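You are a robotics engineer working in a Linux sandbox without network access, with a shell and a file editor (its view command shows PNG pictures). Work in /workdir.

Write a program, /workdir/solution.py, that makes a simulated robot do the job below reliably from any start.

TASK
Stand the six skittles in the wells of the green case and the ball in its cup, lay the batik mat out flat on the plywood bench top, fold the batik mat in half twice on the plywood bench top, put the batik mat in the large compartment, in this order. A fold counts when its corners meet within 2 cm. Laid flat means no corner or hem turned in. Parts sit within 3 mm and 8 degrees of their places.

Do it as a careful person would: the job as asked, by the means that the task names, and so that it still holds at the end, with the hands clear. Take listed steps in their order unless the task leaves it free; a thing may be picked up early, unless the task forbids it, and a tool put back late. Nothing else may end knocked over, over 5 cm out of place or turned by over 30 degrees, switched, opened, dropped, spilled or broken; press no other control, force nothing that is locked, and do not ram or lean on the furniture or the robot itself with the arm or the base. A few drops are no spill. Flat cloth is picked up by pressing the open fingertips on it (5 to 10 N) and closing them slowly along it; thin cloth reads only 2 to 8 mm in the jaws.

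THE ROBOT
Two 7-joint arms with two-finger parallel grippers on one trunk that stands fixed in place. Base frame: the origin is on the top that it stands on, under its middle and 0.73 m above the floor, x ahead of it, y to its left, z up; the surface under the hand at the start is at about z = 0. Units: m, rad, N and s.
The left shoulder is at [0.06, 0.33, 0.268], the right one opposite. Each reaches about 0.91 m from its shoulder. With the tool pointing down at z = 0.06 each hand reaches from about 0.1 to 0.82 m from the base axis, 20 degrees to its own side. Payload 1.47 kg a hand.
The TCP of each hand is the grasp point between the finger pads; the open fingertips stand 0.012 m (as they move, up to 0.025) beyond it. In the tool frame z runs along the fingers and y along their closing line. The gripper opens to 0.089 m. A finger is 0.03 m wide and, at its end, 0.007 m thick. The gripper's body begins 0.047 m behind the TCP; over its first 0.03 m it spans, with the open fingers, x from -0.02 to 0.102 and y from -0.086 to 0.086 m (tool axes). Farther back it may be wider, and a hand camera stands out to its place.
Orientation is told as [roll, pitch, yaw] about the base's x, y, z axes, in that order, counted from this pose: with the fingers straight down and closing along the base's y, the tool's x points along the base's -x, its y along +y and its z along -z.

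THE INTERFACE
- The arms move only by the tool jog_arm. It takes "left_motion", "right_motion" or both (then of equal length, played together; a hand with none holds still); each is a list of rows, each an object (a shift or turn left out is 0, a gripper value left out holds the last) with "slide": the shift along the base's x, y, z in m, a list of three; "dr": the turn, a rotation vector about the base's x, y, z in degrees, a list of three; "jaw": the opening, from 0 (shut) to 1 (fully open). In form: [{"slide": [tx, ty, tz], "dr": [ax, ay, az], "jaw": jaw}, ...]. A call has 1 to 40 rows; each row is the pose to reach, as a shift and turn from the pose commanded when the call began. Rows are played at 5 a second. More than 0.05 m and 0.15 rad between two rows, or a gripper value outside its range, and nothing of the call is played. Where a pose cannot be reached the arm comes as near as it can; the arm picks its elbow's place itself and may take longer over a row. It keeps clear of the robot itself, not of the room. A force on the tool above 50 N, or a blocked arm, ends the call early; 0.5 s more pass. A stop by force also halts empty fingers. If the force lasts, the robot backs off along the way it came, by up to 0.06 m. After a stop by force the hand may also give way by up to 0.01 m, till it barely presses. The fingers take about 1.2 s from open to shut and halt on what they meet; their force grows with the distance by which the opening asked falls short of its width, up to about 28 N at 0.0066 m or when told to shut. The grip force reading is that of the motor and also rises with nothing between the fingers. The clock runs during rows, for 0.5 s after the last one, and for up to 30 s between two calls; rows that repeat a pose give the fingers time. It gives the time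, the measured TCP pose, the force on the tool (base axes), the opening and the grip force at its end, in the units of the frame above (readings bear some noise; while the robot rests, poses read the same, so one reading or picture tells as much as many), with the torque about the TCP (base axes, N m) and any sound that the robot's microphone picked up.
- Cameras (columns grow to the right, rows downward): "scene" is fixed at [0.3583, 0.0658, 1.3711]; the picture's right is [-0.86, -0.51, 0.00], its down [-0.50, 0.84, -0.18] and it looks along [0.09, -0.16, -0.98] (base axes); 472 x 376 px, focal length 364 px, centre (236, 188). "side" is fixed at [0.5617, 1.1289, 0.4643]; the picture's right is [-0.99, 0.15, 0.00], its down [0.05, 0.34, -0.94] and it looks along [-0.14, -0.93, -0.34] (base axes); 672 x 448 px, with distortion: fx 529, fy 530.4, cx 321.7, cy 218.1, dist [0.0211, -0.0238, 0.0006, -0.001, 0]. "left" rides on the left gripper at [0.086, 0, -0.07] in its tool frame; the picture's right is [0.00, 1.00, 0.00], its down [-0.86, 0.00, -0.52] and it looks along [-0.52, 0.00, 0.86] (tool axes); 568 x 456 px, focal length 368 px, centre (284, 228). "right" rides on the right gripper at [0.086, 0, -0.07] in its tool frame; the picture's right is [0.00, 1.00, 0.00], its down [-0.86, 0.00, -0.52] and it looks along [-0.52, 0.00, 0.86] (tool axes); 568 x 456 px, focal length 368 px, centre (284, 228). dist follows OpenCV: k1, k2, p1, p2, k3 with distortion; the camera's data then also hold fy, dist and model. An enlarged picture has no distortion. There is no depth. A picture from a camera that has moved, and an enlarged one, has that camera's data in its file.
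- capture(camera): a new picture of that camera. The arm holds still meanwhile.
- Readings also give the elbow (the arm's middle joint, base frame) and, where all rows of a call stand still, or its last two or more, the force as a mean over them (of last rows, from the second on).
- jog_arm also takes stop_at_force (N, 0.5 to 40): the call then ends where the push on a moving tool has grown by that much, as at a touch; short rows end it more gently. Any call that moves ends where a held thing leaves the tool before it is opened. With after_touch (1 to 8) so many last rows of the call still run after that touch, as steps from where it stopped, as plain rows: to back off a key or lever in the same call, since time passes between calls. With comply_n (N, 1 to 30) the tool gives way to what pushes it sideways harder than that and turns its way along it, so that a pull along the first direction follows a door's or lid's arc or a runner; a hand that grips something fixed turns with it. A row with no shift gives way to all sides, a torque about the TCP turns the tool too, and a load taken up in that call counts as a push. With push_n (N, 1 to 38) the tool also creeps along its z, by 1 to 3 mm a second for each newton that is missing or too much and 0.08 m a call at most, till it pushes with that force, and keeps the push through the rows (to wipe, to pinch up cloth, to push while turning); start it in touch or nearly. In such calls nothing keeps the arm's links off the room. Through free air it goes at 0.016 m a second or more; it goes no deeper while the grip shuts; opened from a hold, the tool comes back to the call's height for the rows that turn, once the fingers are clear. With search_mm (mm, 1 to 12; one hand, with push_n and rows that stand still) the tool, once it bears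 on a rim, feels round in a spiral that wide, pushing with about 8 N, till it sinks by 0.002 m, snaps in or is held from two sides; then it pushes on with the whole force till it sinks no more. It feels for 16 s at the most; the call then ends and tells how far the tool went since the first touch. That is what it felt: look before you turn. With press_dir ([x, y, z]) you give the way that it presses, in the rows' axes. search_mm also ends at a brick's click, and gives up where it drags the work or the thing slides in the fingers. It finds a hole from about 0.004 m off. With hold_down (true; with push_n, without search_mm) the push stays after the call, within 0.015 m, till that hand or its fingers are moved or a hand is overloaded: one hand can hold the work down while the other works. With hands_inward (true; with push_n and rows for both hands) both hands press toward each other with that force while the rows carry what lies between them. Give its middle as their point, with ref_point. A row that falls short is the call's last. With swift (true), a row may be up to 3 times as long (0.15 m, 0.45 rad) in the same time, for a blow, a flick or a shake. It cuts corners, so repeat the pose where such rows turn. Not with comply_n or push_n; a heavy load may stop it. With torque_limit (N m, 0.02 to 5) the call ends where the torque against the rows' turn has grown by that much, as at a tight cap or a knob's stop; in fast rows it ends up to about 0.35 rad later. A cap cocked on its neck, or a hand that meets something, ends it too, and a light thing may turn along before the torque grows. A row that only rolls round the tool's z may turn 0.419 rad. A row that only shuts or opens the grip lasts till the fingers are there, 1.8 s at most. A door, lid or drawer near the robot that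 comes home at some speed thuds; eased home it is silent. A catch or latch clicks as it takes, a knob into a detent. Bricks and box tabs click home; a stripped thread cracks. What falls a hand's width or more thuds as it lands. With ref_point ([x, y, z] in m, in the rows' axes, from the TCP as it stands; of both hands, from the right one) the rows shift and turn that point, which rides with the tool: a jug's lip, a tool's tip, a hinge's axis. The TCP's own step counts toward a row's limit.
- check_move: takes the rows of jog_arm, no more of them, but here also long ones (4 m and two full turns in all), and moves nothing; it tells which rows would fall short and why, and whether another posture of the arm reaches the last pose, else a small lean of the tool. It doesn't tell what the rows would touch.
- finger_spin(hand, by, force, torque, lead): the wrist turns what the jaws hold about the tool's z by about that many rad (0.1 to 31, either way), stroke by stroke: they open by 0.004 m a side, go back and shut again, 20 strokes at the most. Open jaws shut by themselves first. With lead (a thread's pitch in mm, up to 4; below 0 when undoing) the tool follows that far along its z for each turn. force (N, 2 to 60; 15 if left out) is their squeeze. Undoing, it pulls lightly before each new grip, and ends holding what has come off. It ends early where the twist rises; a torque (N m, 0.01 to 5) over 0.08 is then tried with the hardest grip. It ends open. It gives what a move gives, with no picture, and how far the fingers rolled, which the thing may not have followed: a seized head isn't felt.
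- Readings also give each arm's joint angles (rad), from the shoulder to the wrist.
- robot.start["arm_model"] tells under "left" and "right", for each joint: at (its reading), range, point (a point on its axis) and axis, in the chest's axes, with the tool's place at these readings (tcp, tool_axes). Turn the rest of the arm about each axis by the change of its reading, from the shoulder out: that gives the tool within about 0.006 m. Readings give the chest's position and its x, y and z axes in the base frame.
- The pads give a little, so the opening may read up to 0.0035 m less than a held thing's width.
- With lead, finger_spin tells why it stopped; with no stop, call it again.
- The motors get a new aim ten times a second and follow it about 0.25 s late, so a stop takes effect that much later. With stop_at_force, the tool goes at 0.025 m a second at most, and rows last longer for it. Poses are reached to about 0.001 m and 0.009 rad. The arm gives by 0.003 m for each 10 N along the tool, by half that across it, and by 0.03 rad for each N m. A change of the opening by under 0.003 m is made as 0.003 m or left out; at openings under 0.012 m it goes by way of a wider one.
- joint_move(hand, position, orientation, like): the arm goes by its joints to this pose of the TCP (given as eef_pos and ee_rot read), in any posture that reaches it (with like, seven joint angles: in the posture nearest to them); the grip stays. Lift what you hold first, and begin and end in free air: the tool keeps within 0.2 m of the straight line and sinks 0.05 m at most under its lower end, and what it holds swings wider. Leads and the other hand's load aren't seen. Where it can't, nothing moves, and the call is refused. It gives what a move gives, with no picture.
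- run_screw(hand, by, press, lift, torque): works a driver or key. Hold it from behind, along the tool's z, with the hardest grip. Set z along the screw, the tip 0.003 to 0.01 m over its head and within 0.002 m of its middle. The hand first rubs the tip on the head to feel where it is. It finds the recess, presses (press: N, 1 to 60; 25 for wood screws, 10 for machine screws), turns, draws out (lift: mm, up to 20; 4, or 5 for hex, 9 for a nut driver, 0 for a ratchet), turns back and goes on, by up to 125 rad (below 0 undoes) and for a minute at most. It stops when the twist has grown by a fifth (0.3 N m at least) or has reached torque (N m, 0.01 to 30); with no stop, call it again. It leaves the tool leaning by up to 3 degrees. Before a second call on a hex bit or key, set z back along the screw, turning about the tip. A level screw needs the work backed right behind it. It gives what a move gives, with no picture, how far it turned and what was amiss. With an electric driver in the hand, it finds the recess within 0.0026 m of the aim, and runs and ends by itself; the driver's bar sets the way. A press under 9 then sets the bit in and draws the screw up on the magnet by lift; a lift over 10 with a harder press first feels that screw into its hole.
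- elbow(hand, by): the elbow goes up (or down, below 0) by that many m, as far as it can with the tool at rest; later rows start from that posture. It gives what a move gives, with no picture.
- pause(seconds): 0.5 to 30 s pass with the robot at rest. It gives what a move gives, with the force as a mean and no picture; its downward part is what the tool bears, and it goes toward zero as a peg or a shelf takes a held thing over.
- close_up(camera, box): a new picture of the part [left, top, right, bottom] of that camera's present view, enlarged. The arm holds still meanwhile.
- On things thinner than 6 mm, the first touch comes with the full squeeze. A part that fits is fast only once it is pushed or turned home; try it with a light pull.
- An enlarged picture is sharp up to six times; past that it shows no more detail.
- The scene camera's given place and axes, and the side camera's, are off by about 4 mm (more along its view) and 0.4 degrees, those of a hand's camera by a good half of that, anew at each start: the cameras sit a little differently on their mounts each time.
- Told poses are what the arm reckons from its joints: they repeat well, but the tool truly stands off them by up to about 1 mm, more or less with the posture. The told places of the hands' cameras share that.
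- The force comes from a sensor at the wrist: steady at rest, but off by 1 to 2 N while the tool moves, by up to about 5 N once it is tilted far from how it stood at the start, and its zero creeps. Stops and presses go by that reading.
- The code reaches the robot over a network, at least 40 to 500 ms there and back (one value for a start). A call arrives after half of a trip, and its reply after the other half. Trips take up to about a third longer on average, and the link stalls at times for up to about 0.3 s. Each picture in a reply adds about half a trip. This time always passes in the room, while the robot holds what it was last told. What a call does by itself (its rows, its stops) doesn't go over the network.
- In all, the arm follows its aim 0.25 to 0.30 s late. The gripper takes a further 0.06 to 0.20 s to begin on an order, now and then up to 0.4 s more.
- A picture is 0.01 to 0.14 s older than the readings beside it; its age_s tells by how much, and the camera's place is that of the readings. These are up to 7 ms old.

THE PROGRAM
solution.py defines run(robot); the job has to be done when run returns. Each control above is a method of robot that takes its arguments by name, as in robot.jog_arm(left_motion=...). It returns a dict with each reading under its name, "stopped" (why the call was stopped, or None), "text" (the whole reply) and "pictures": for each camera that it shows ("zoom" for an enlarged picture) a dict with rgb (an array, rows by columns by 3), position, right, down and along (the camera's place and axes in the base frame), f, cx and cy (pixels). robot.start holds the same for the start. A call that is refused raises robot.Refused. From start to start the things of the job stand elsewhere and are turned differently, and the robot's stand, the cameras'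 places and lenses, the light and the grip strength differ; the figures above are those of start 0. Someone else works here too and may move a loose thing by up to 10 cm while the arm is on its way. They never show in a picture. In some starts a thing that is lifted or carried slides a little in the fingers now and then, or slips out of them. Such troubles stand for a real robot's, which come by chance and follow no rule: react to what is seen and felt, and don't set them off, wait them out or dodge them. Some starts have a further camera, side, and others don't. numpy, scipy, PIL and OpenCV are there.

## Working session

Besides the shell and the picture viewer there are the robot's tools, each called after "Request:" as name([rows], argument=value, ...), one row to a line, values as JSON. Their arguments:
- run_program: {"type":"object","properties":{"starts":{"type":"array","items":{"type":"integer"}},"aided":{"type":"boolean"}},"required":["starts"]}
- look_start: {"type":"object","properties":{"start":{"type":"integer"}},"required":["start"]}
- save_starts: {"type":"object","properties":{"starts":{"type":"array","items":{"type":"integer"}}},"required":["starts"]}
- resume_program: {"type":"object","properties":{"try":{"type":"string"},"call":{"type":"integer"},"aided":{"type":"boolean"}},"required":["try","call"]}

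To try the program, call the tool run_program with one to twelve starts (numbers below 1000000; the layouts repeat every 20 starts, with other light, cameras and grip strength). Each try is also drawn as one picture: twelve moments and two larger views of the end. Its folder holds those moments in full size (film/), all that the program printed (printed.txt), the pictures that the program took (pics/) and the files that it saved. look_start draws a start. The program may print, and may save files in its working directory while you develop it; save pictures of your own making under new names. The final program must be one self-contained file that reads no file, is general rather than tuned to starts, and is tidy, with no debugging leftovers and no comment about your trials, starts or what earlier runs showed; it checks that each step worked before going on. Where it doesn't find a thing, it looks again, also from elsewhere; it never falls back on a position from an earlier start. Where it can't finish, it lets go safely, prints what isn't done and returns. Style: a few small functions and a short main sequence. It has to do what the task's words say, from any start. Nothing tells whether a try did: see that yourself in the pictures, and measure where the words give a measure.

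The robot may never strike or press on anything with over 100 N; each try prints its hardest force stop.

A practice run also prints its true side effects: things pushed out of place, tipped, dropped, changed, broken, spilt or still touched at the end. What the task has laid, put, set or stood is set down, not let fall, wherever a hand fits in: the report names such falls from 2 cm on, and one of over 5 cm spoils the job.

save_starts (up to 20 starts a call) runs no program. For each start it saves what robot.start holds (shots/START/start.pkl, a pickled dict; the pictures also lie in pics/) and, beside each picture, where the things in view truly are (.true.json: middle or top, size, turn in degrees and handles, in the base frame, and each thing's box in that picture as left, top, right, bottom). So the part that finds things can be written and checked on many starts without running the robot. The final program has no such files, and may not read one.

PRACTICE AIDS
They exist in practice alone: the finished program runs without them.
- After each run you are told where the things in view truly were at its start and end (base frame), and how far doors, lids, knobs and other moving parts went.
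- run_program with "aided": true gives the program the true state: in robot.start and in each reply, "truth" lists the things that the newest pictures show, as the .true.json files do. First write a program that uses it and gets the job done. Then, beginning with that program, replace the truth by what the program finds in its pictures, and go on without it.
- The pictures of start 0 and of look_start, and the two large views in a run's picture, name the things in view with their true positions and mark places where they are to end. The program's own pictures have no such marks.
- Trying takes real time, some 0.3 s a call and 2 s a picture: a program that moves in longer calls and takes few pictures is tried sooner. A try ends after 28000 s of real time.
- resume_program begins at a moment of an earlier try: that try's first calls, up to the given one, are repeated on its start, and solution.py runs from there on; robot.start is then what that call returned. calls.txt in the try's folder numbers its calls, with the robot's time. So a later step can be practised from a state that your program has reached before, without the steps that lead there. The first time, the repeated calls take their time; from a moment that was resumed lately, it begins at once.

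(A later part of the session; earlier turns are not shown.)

View /workdir/dev/m1.png

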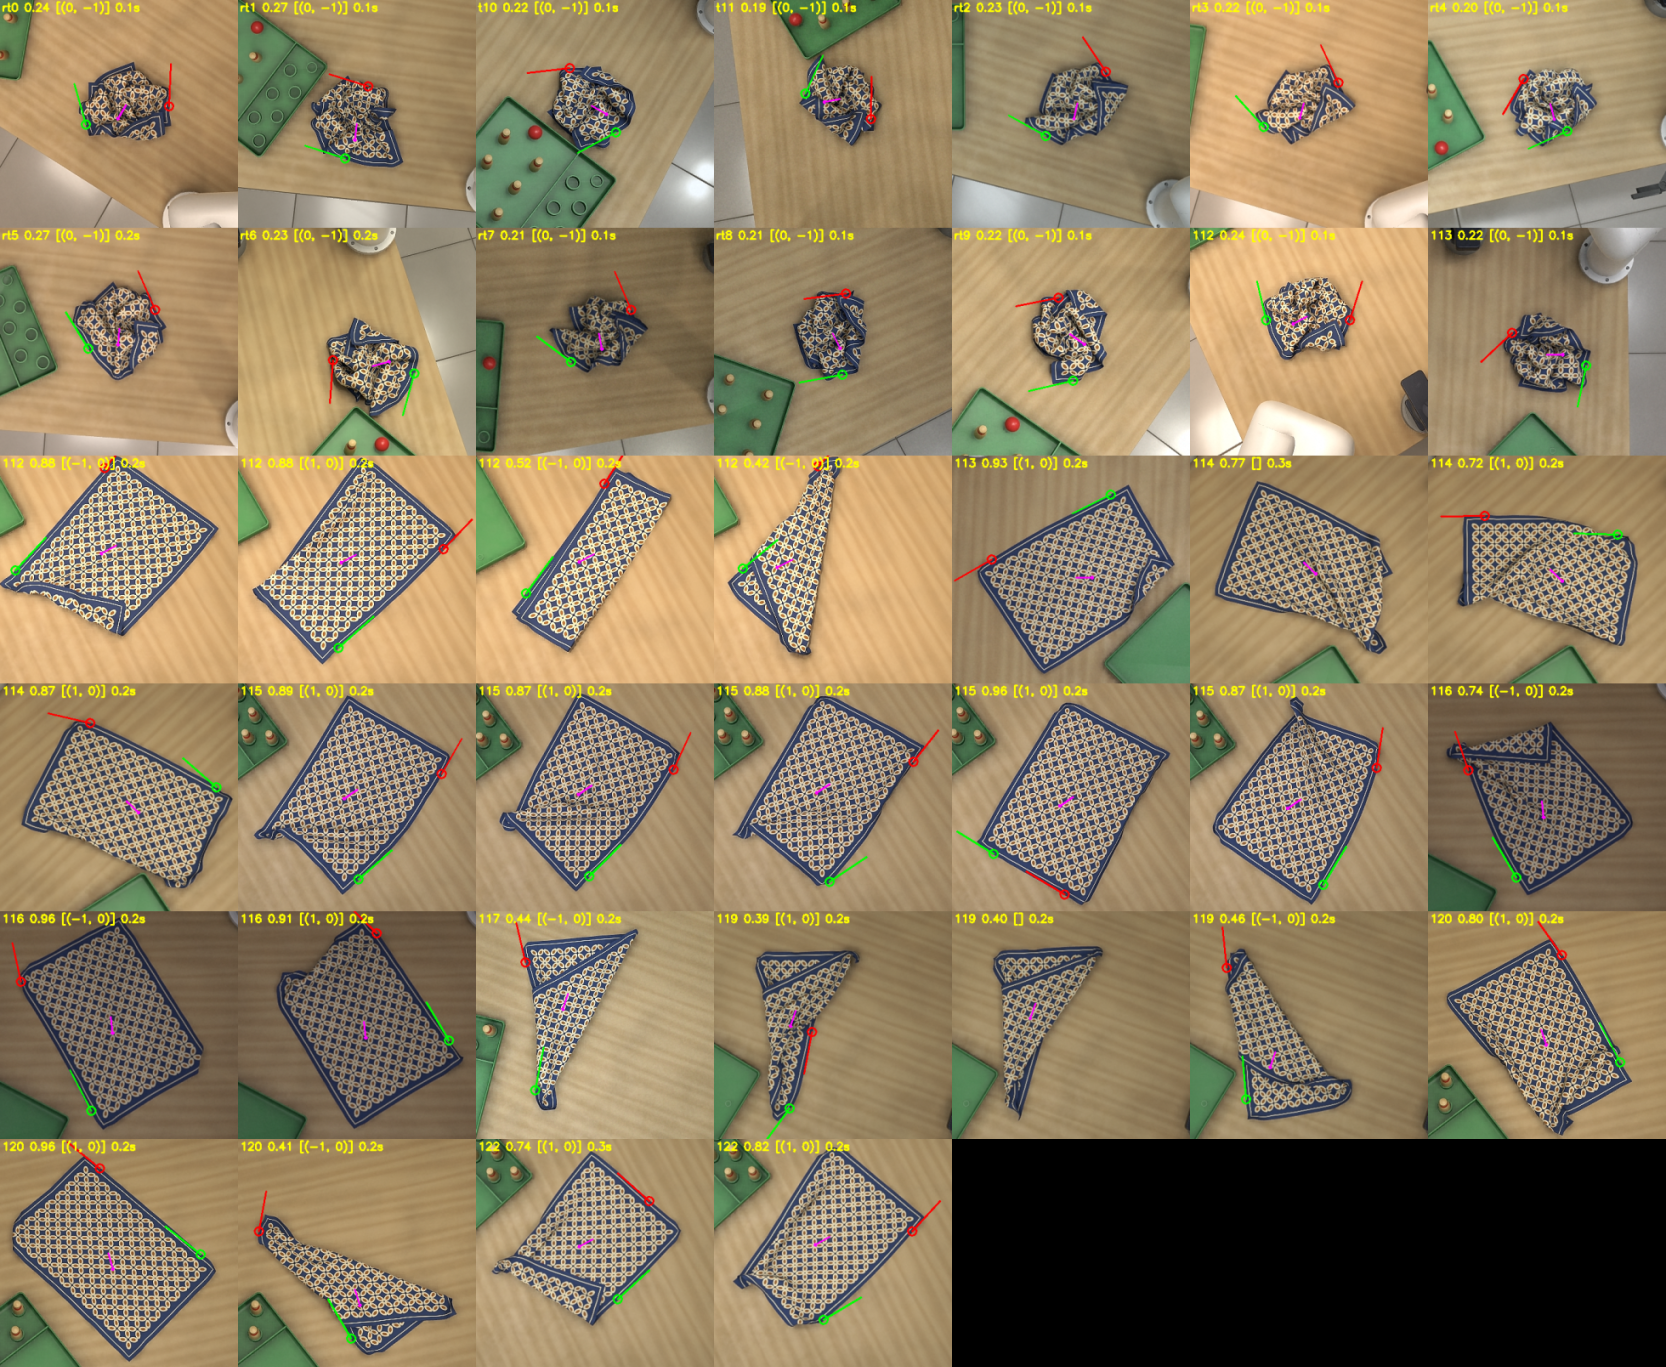

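```bash
cd /workdir; ls dev/parts; wc -l dev/parts/*; cat dev/mk.sh; cat dev/main_s.py
```

```text
a_head.py
b_arm.py
c_view.py
d_bench.py
e_caseview.py
f_kit.py
m_matview.py
n_cloth.py
o_spread.py
p_fold.py
q_pack.py
r_main.py
z_dev.py
   83 dev/parts/a_head.py
  258 dev/parts/b_arm.py
   87 dev/parts/c_view.py
   66 dev/parts/d_bench.py
  145 dev/parts/e_caseview.py
  238 dev/parts/f_kit.py
  288 dev/parts/m_matview.py
  239 dev/parts/n_cloth.py
  141 dev/parts/o_spread.py
   93 dev/parts/p_fold.py
  117 dev/parts/q_pack.py
   44 dev/parts/r_main.py
   87 dev/parts/z_dev.py
 1886 total
#!/bin/bash
# mk.sh main.py : solution = parts + dev hooks + given main
cd /workdir; cat dev/parts/[a-y]_*.py dev/parts/z_dev.py "$1" > solution.py; python3 -c "import ast;ast.parse(open('solution.py').read())"; date
DEV.update(limit=330)
def work(robot):
    rig = dev_rig(robot); kit = Kit(rig); rig.park(*HANDS)
    t = [t for t in DEV["truth"] if "case" in t["name"]][0]
    kit.case = Frame(t["centre"][:2], heading(np.radians(t["yaw"])))
    DEV["T2"] = DEV["start"] % 2
    mat = Packing(rig, kit); mat.choose_sites(); view = mat.look()
    for k in range(6):
        try: mat.flatten(view)
        except Trouble as e:
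            print("Looking again", e); NOTES.append(f"<{e}>"[:40]); mat.set_down()
        rig.park(*HANDS); view = mat.look(); shape(view, "spread")
        ok = view.lies_flat(1); NOTES.append("S" + ("" if ok else "!") + f"{view.flaws()[0].max()*1000:.0f}@{rig.now['clock']:.0f}")
        if ok: break
        tick("")
    mat.fold_lengthwise(view); rig.park(*HANDS); view = mat.look(); note(mat, view, 1, view.lies_folded(LONG))
    return " ".join(NOTES)
```

```bash
cd /workdir; cat dev/parts/n_cloth.py dev/parts/o_spread.py
```

```text
# ---------------------------------------------------------------- handling the mat

TOUCH_Z = 0.026                       # height of the TCP when the shut fingertips are on the bench
CREASE = 0.0055                       # what each half of the twice folded mat loses to the round of its crease
UNROLL_Z = 0.06                       # a hem that is let go this high unrolls and falls flat


class Pinch:
    """A small loop of cloth at a corner. One finger comes down outside it, the other so deep inside.

    camera is the side of the closing line that the hand's camera is on, 1 for left and -1 for right.
    facing is the way into the cloth, as ahead and left of the site, when both hands carry the mat."""

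    find, thickness = staticmethod(MatView.match), (0.0014, 0.022)

    def __init__(self, spot, camera, depth=0.034, facing=None, offset=0.0):
        self.spot, self.camera, self.depth, self.facing, self.offset = spot, camera, depth, facing, offset

    def width(self):
        return self.depth + 0.009

    def place(self):
        return self.spot.tip + (self.depth - self.width() / 2) * self.spot.inward + self.offset

    def axes(self, inward):
        return tool(bearing(inward) + self.camera * RIGHT_ANGLE)

    def pose(self, z):
        """The hand's pose with the fingers open."""
        return at(self.place(), z), self.axes(self.spot.inward)

    def closing(self, width):
        """The hand's pose on the bench when the fingers have closed to this width."""
        return self.pose(TOUCH_Z)


class HemPinch(Pinch):
    """A pinch across a hem, away from the corners: unlike these, it takes no lasting kink."""

    find = staticmethod(MatView.match_hem)


class StackPinch(Pinch):
    """A pinch across an end of the folded mat. The inner finger stays put on the layers, which are so high,
    and the tool leans so that the outer finger runs on the bench and gathers them all."""

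    find, thickness, height = staticmethod(MatView.match_end), (0.0027, 0.022), 0.002

    def closing(self, width):
        width, inward = max(width, 0.008), self.spot.inward
        lean = np.clip(self.height / (width + 0.007), -0.06, 0.06)
        place = self.spot.tip + (self.depth - width / 2 - FINGERTIP * lean) * inward + self.offset
        return at(place, TOUCH_Z), tool(bearing(inward) + self.camera * RIGHT_ANGLE, lean, bearing(inward))


class CreasePinch(StackPinch):
    """That pinch across the crease of the twice folded mat."""

    height = 0.004


class Ironing(StackPinch):
    """The reverse of that pinch: the inner finger pins the layers while the outer one opens out just over them."""

    height = -0.002


class Sweep(Ironing):
    """The same with the outer finger bearing on the layers too."""

    height = 0.0


class RidgePinch(Pinch):
    """A pinch with both fingers on the cloth, which raises a ridge that runs in from the middle of an end."""

    find = staticmethod(MatView.match_end)

    def width(self):
        return 0.04

    def place(self):
        return self.spot.tip + self.depth * self.spot.inward + self.offset

    def axes(self, inward):
        return tool(bearing(self.camera * inward))


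class TuftPinch(RidgePinch):
    """A pinch anywhere on the cloth."""

    find = staticmethod(lambda view, spot: spot)


class Cloth:
    """Taking, carrying and letting go of the mat."""

    def __init__(self, rig, kit):
        self.rig, self.kit, self.held = rig, kit, {}
        self.bench = self.site = self.lanes = None
        self.areas = []

    def choose_sites(self):
        """Find room to spread the mat, and for each hand a lane to draw it out along."""
        bench = self.bench = Bench(self.rig, self.rig.picture("scene"))
        a, b = SHORT / 2 + 0.015, LONG / 2
        cover = [(i * a, j * b) for i in np.linspace(-1, 1, 5) for j in np.linspace(-1, 1, 11) if 1 in (abs(i), abs(j))]
        grips = {hand: [(i * a, s * (b - 0.015)) for i in (-1, 1)] for hand, s in SIDE.items()}
        self.site, self.lanes = bench.site(cover, grips, [25, *range(0, 65, 5)]), {}
        for hand, s in SIDE.items():
            cover = [(i * w, s * (0.24 - t)) for t, w in ((0, 0.03), (0.15, 0.07), (0.3, 0.1), (0.48, 0.06)) for i in (-1, 1)]
            grips = {hand: [(0, s * 0.24), (0, -s * 0.2)], OTHER[hand]: [(0, -s * 0.17)]}
            self.lanes[hand] = bench.site(cover, grips, [5, *range(-20, 31, 5)])

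    def look(self, around=None):
        """The mat in an enlarged scene picture."""
        for elsewhere in (self.site.origin, self.kit.case.origin, None):
            if around is None:
                around = spot_mat(self.rig.picture("scene"))
            for _ in range(0 if around is None else 3):
                view = MatView(self.rig.close_up(around, 0.27), around)
                show(view)
                if view.outline is None:
                    break
                if view.whole:
                    return view
                around = view.middle
            around = elsewhere
        raise Trouble("the mat is not to be seen")

    def look_from(self, hand, spot, find):
        """A spot of the mat as the hand's own camera finds it."""
        seen = find(MatView(self.rig.picture(hand), spot.tip, 0.19), spot)
        if seen is None:
            raise Trouble("the mat is no longer where it was")
        log("take", hand, spot.tip, "->", seen.tip, round(np.degrees(bearing(seen.inward))), round(seen.score, 2), seen.alone)
        return seen

    def reaches(self, hand, spot):
        return (0.24 < self.rig.arms[hand].radius(spot.tip) < 0.7 and spot.tip[1] > WALL_Y + 0.09
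                and self.bench.room_at(spot.tip - 0.012 * spot.inward) > 0.02)

    def twist(self, hand, pinch):
        place, axes = pinch.pose(0)
        return abs(self.rig.arms[hand].twist(place, bearing(axes[:, 0])))

    def easier(self, hand, pinch, bias=0.0):
        """The pinch with the camera on the side that twists the wrist less, by more than the bias."""
        if self.twist(hand, pinch) > RIGHT_ANGLE + bias:
            pinch.camera *= -1
        return pinch

    def squeeze(self, pinches):
        """Press the open fingers on the bench and close them along it; tells which hands didn't get a proper hold."""
        rig, widths = self.rig, {hand: pinch.width() for hand, pinch in pinches.items()}
        rig.go({hand: pinch.pose(0.058) for hand, pinch in pinches.items()}, step=0.03, width=max(widths.values()))
        down = {hand: pinch.closing(pinch.width()) for hand, pinch in pinches.items()}
        rig.move({hand: (place + 0.004 * UP, axes) for hand, (place, axes) in down.items()}, stop_at_force=10)
        rig.jaws(widths, rest=4, push_n=7)
        if any(rig.place(hand)[2] > TOUCH_Z + 0.017 for hand in pinches):
            raise Trouble("the fingers came down on something")
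        for _ in range(5):
            if rig.jaws(dict.fromkeys(pinches, 0.0), int(1 + max(map(rig.opening, pinches)) / 0.005), 2,
                        {hand: pinch.closing for hand, pinch in pinches.items()}, push_n=7):
                break
        rig.move({hand: (at(rig.place(hand), 0.047), pinch.axes(pinch.spot.inward)) for hand, pinch in pinches.items()})
        return [hand for hand, pinch in pinches.items() if not self.holds(hand, *pinch.thickness)]

    def holds(self, hand, thinnest=0.0007, thickest=0.022):
        return thinnest < self.rig.opening(hand) < thickest

    def take(self, pinches, then=None):
        """Pinch up the mat at {hand: pinch}, with arms that can go on along {hand: poses}, if these are given."""
        rig = self.rig
        if then is None:
            then = {hand: [self.easier(hand, pinch, 0.9).pose(z) for z in (0.1, 0.02, 0.1, 0.17)] for hand, pinch in pinches.items()}
        rig.travel({hand: pinch.pose(0.17) for hand, pinch in pinches.items()}, then, 0.04)
        for _ in range(5):
            for hand, pinch in pinches.items():
                pinch.spot = self.look_from(hand, pinch.spot, pinch.find)
            self.held.update(pinches)
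            pinches = {hand: pinches[hand] for hand in self.squeeze(pinches)}
            if not pinches:
                return
            self.let_go(*pinches, height=0.17)
            for pinch in pinches.values():
                pinch.depth += 0.003
        raise Trouble("the mat could not be pinched")

    def carry(self, *waypoints, **options):
        self.rig.go(*waypoints, **options)
        if not all(map(self.holds, self.held)):
            raise Trouble("the mat slipped out of the fingers")

    def let_go(self, *hands, height=SAFE_Z, width=FULL_OPENING):
        """Open the fingers close over the bench and lift them out."""
        rig = self.rig
        if any(rig.place(hand)[2] > UNROLL_Z + 0.02 for hand in hands):
            rig.move({hand: (at(rig.place(hand), UNROLL_Z), None) for hand in hands})
        rig.jaws({hand: min(self.held.pop(hand).width(), width) for hand in hands}, rows=3)
        rig.rise(hands, height)

    def span(self):
        return gap(self.rig.place("left"), self.rig.place("right"))

    def both(self, frame, ahead, span, z):
        """Both hands abreast in a frame, so far apart."""
        poses = {}
        for hand, s in SIDE.items():
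            pinch = self.held[hand]
            inward = frame(*(pinch.facing or (0, -s))) - frame.origin
            poses[hand] = self.rig.arms[hand].leaning(at(frame(ahead, s * span / 2), z), pinch.axes(inward))
        return poses

    def bring(self, frame, span, z):
        """Carry the mat to the middle of a frame with both hands, turning it on the way."""
        now, low, wide = abreast(*map(self.rig.place, HANDS)), self.rig.place("left")[2], self.span()
        change = np.r_[frame.origin - now.origin, wrap(bearing(frame.ahead) - bearing(now.ahead))]
        self.carry(*(self.both(now.moved(t * change), 0, wide + t * (span - wide), low + t * (z - low))
                     for t in np.linspace(0, 1, 2 + int(abs(change[2]) / 0.4))[1:]))

    def stretch(self, frame, z=0.3, widest=0.48):
        """Lift the mat over a frame with both hands and draw them apart till it is taut; gives their distance."""
        self.rig.rise(HANDS, 0.12)
        self.bring(frame, np.clip(self.span() - 0.02, 0.17, 0.4), z)
        self.rig.move(self.both(frame, 0, widest, z), stop_at_force=3)
        log("span", self.span())
        true_mat()
        return self.span()

    def lay(self, frame, span, drop, way, end, low=UNROLL_Z):
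        """Draw the mat that hangs so far down between both hands onto the bench, moving ahead (1) or back (-1) in a frame."""
        def short_of(distance, z):
            return self.both(frame, end - way * distance, span, z)
        self.carry(short_of(drop + 0.04, drop + 0.05))
        self.carry(short_of(drop + 0.04, drop + 0.033), short_of(drop - 0.025, drop + 0.005),
                   short_of(0.015, low + 0.01), short_of(0, low), step=0.025)


class Spreading(Cloth):
    """Laying the mat out flat."""

    def sides(self, view):
        """The mat's rectangle, with its long sides running left as nearly like those of the site as can be."""
        frame, half = view.rectangle()
        return Frame(frame.origin, frame.ahead * np.sign(frame.ahead @ self.site.ahead)), half

    def trail(self, hand):
        """Let the mat hang from one hand and draw it out along the bench."""
        arm, lane, s = self.rig.arms[hand], self.lanes[hand], SIDE[hand]
        def pose(place, z, lean=0.0):
            return {hand: (at(place, z), tool(arm.outward(place), lean, arm.outward(place)))}
        self.rig.rise([hand], 0.16)
        self.held[hand] = Pinch(self.held[hand].spot, s)
        self.carry(pose(lane.origin, 0.36, 0.2), pose(lane(0, -s * 0.2), 0.51, 0.8), pose(lane(0, s * 0.05), 0.27),
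                   {hand: (at(lane(0, s * 0.24), 0.1), self.held[hand].axes(-s * lane.left))})

    def put_down(self, span):
        """Lay the mat down from both hands, its lower end pointing away from the robot."""
        self.rig.rise(HANDS, 0.12)
        self.lay(self.site, span, 0.235, -1, -0.12, 0.05)

    def set_down(self):
        """After a mishap: draw out on the bench what the hands still hold, and take them away."""
        rig = self.rig
        for hand in [hand for hand in self.held if not self.holds(hand)]:
            del self.held[hand]
            rig.jaws({hand: 0.05})
            rig.park(hand)
        if any(rig.place(hand)[2] > UNROLL_Z + 0.02 for hand in self.held):
            if len(self.held) == 2:
                self.put_down(min(self.span(), 0.35))
            else:
                self.trail(*self.held)
        if self.held:
            self.let_go(*self.held)

    def first_pinch(self, view):
        """The hand and the pinch to begin with: a free corner, else a hem far from the middle, else a tuft."""
        order = np.argsort(-np.linalg.norm(view.outline - view.middle, axis=1))
        for spot in [c for c in view.corners if c.clean] + [view.spot(tip) for tip in view.outline[order[::20]]]:
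            for hand in sorted(HANDS, key=lambda hand: self.rig.arms[hand].radius(spot.tip)):
                if self.reaches(hand, spot):
                    return hand, self.easier(hand, Pinch(spot, 1))
        cells = view.places(np.argwhere(view.mask)[::25, ::-1])
        walls = np.linalg.norm(cells[:, None] - self.kit.case.world(WALLS)[::4, :2], axis=2).min(1)
        room = np.minimum(walls, view.read(ndimage.distance_transform_edt(view.mask), cells) * view.cell)
        return "left", self.easier("left", TuftPinch(Spot(cells[room.argmax()], self.kit.case.ahead), 1, 0.0))

    def tail(self, holder):
        """The spot of a trailed mat that is to be taken next, and how far it lies from the holding hand."""
        view, hand = self.look(self.lanes[holder].origin), self.rig.place(holder)[:2]
        reach = np.linalg.norm(view.outline - hand, axis=1)
        corners = [c for c in view.corners if c.score > 0.8 and gap(c.tip, hand) > reach.max() - (0.1 if c.clean else 0.03)]
        spot = max(corners, key=lambda c: gap(c.tip, hand) + 0.1 * c.clean, default=view.spot(view.outline[reach.argmax()]))
        log("tail", spot.tip, spot.score, spot.alone, gap(spot.tip, hand))
        return spot, gap(spot.tip, hand)

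    def hang_out(self, view):
        """Let the mat hang from one end after the other, so that its layers part, and lay it down along a diagonal."""
        holder, pinch = self.first_pinch(view)
        self.take({holder: pinch})
        if (abs(self.kit.case.local(view.outline)) < HALF_CASE).all(1).any():
            self.rig.rise([holder], 0.42)
        for last in (False, False, False, True):
            self.trail(holder)
            tail, length = self.tail(holder)
            holder = OTHER[holder]
            self.take({holder: Pinch(tail, SIDE[holder])})
            if length > 0.35 or last:
                break
            self.let_go(OTHER[holder])
            self.rig.park(OTHER[holder])
        self.put_down(self.stretch(self.site) - 0.02)
        self.let_go(*HANDS)

    def hem_pinches(self, spots, frame, way):
        """Pinches at {hand: spot} for carrying the mat ahead (1), back (-1) or apart (0) in a frame; None if the arms can't."""
        pinches, cameras, chord = {}, [], abreast(spots["left"].tip, spots["right"].tip)
        for hand, s in SIDE.items():
            arm, spot, facing = self.rig.arms[hand], spots[hand], (-way, 0) if way else (0, -s)
            if not self.reaches(hand, spot) or distance_to_path(spots[OTHER[hand]].tip, arm.shoulder[:2], spot.tip) < 0.15:
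                return None
            stations = [(spot.tip, spot.inward), (spot.tip, chord(*facing) - chord.origin),
                        *((frame(0.22 * way * end, s * 0.13), frame(*facing) - frame.origin) for end in (0, -1, 1))]
            strain, camera = min((abs(np.unwrap([arm.twist(place, bearing(inward) + camera * RIGHT_ANGLE)
                                                 for place, inward in stations])).max(), camera) for camera in (1, -1))
            pinches[hand] = HemPinch(spot, camera, 0.03, facing)
            if strain > 2.75 or hand_clearance(pinches[hand].pose(TOUCH_Z), 0.04, self.kit.tops()) < 0.012:
                return None
            cameras.append([pinches[hand].place() + out * camera * left_of(spot.inward) for out in (0, 0.05, 0.1)])
        return pinches if min(itertools.starmap(gap, itertools.product(*cameras))) > 0.07 else None

    def take_hems(self, pinches):
        self.take(pinches, {hand: [pinch.pose(z) for z in (0.1, 0.02, 0.1, 0.17)] for hand, pinch in pinches.items()})

    def pull_apart(self, pairs):
        """Draw a heap out along the bench by two opposite hems; tells whether it had such."""
        site = self.site
        choices = (self.hem_pinches(dict(zip(HANDS, pair)), site, 0) for pair in pairs.opposite()
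                   if unit(pair[0].tip - pair[1].tip) @ unit(site.left + site.ahead / 2) > 0.1)
        pinches = next(filter(None, choices), None)
        if pinches:
            self.take_hems(pinches)
            span, middle = self.span(), abreast(*map(self.rig.place, HANDS)).origin
            self.bring(Frame(middle, site.ahead), span, 0.05)
            self.bring(Frame(site(0, 0.19 - span / 2), site.ahead), span + 0.02, 0.05)
            self.rig.move({"right": (at(site(0, -0.26), 0.05), None)}, stop_at_force=3)
            log("span", self.span()); tick(f"p{self.span():.2f}")
            self.let_go(*HANDS)
        return bool(pinches)

    def lay_by_edge(self, pairs):
        """Lift the mat by the best edge that shows, and draw it onto the site; tells whether there was one."""
        for pair, way in itertools.product(pairs.in_line(), (1, -1)):
            spots = dict(zip(HANDS, pair[::-way]))
            long = gap(pair[0].tip, pair[1].tip) > 0.24
            frame, drop, widest = (self.site, 0.275, 0.4) if long else (Frame(self.site.origin, -self.site.left), 0.395, 0.26)
            pinches = self.hem_pinches(spots, frame, way)
            if pinches:
                self.take_hems(pinches)
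                span = self.stretch(frame, drop + 0.025, widest)
                tick(f"{'L' if long else 's'}{way}:{gap(pair[0].tip, pair[1].tip):.2f}>{span:.2f}")
                self.lay(frame, span - 0.01, drop, way, way * (drop - 0.025) / 2)
                self.let_go(*HANDS)
                return True
        return False

    def flatten(self, view):
        """Open the mat out further: by its hems as long as that gains ground, else by hanging it."""
        self.choose_sites()
        self.areas.append(view.area / (LONG * SHORT))
        gaining = max(self.areas[-2:]) > min(max(self.areas[:-2], default=0) + 0.03, 0.85)
        pairs = HemPairs(view)
        if not gaining or not (self.areas[-1] < 0.36 and self.pull_apart(pairs) or self.lay_by_edge(pairs)):
            self.areas = []
            tick("H")
            self.hang_out(view)
```

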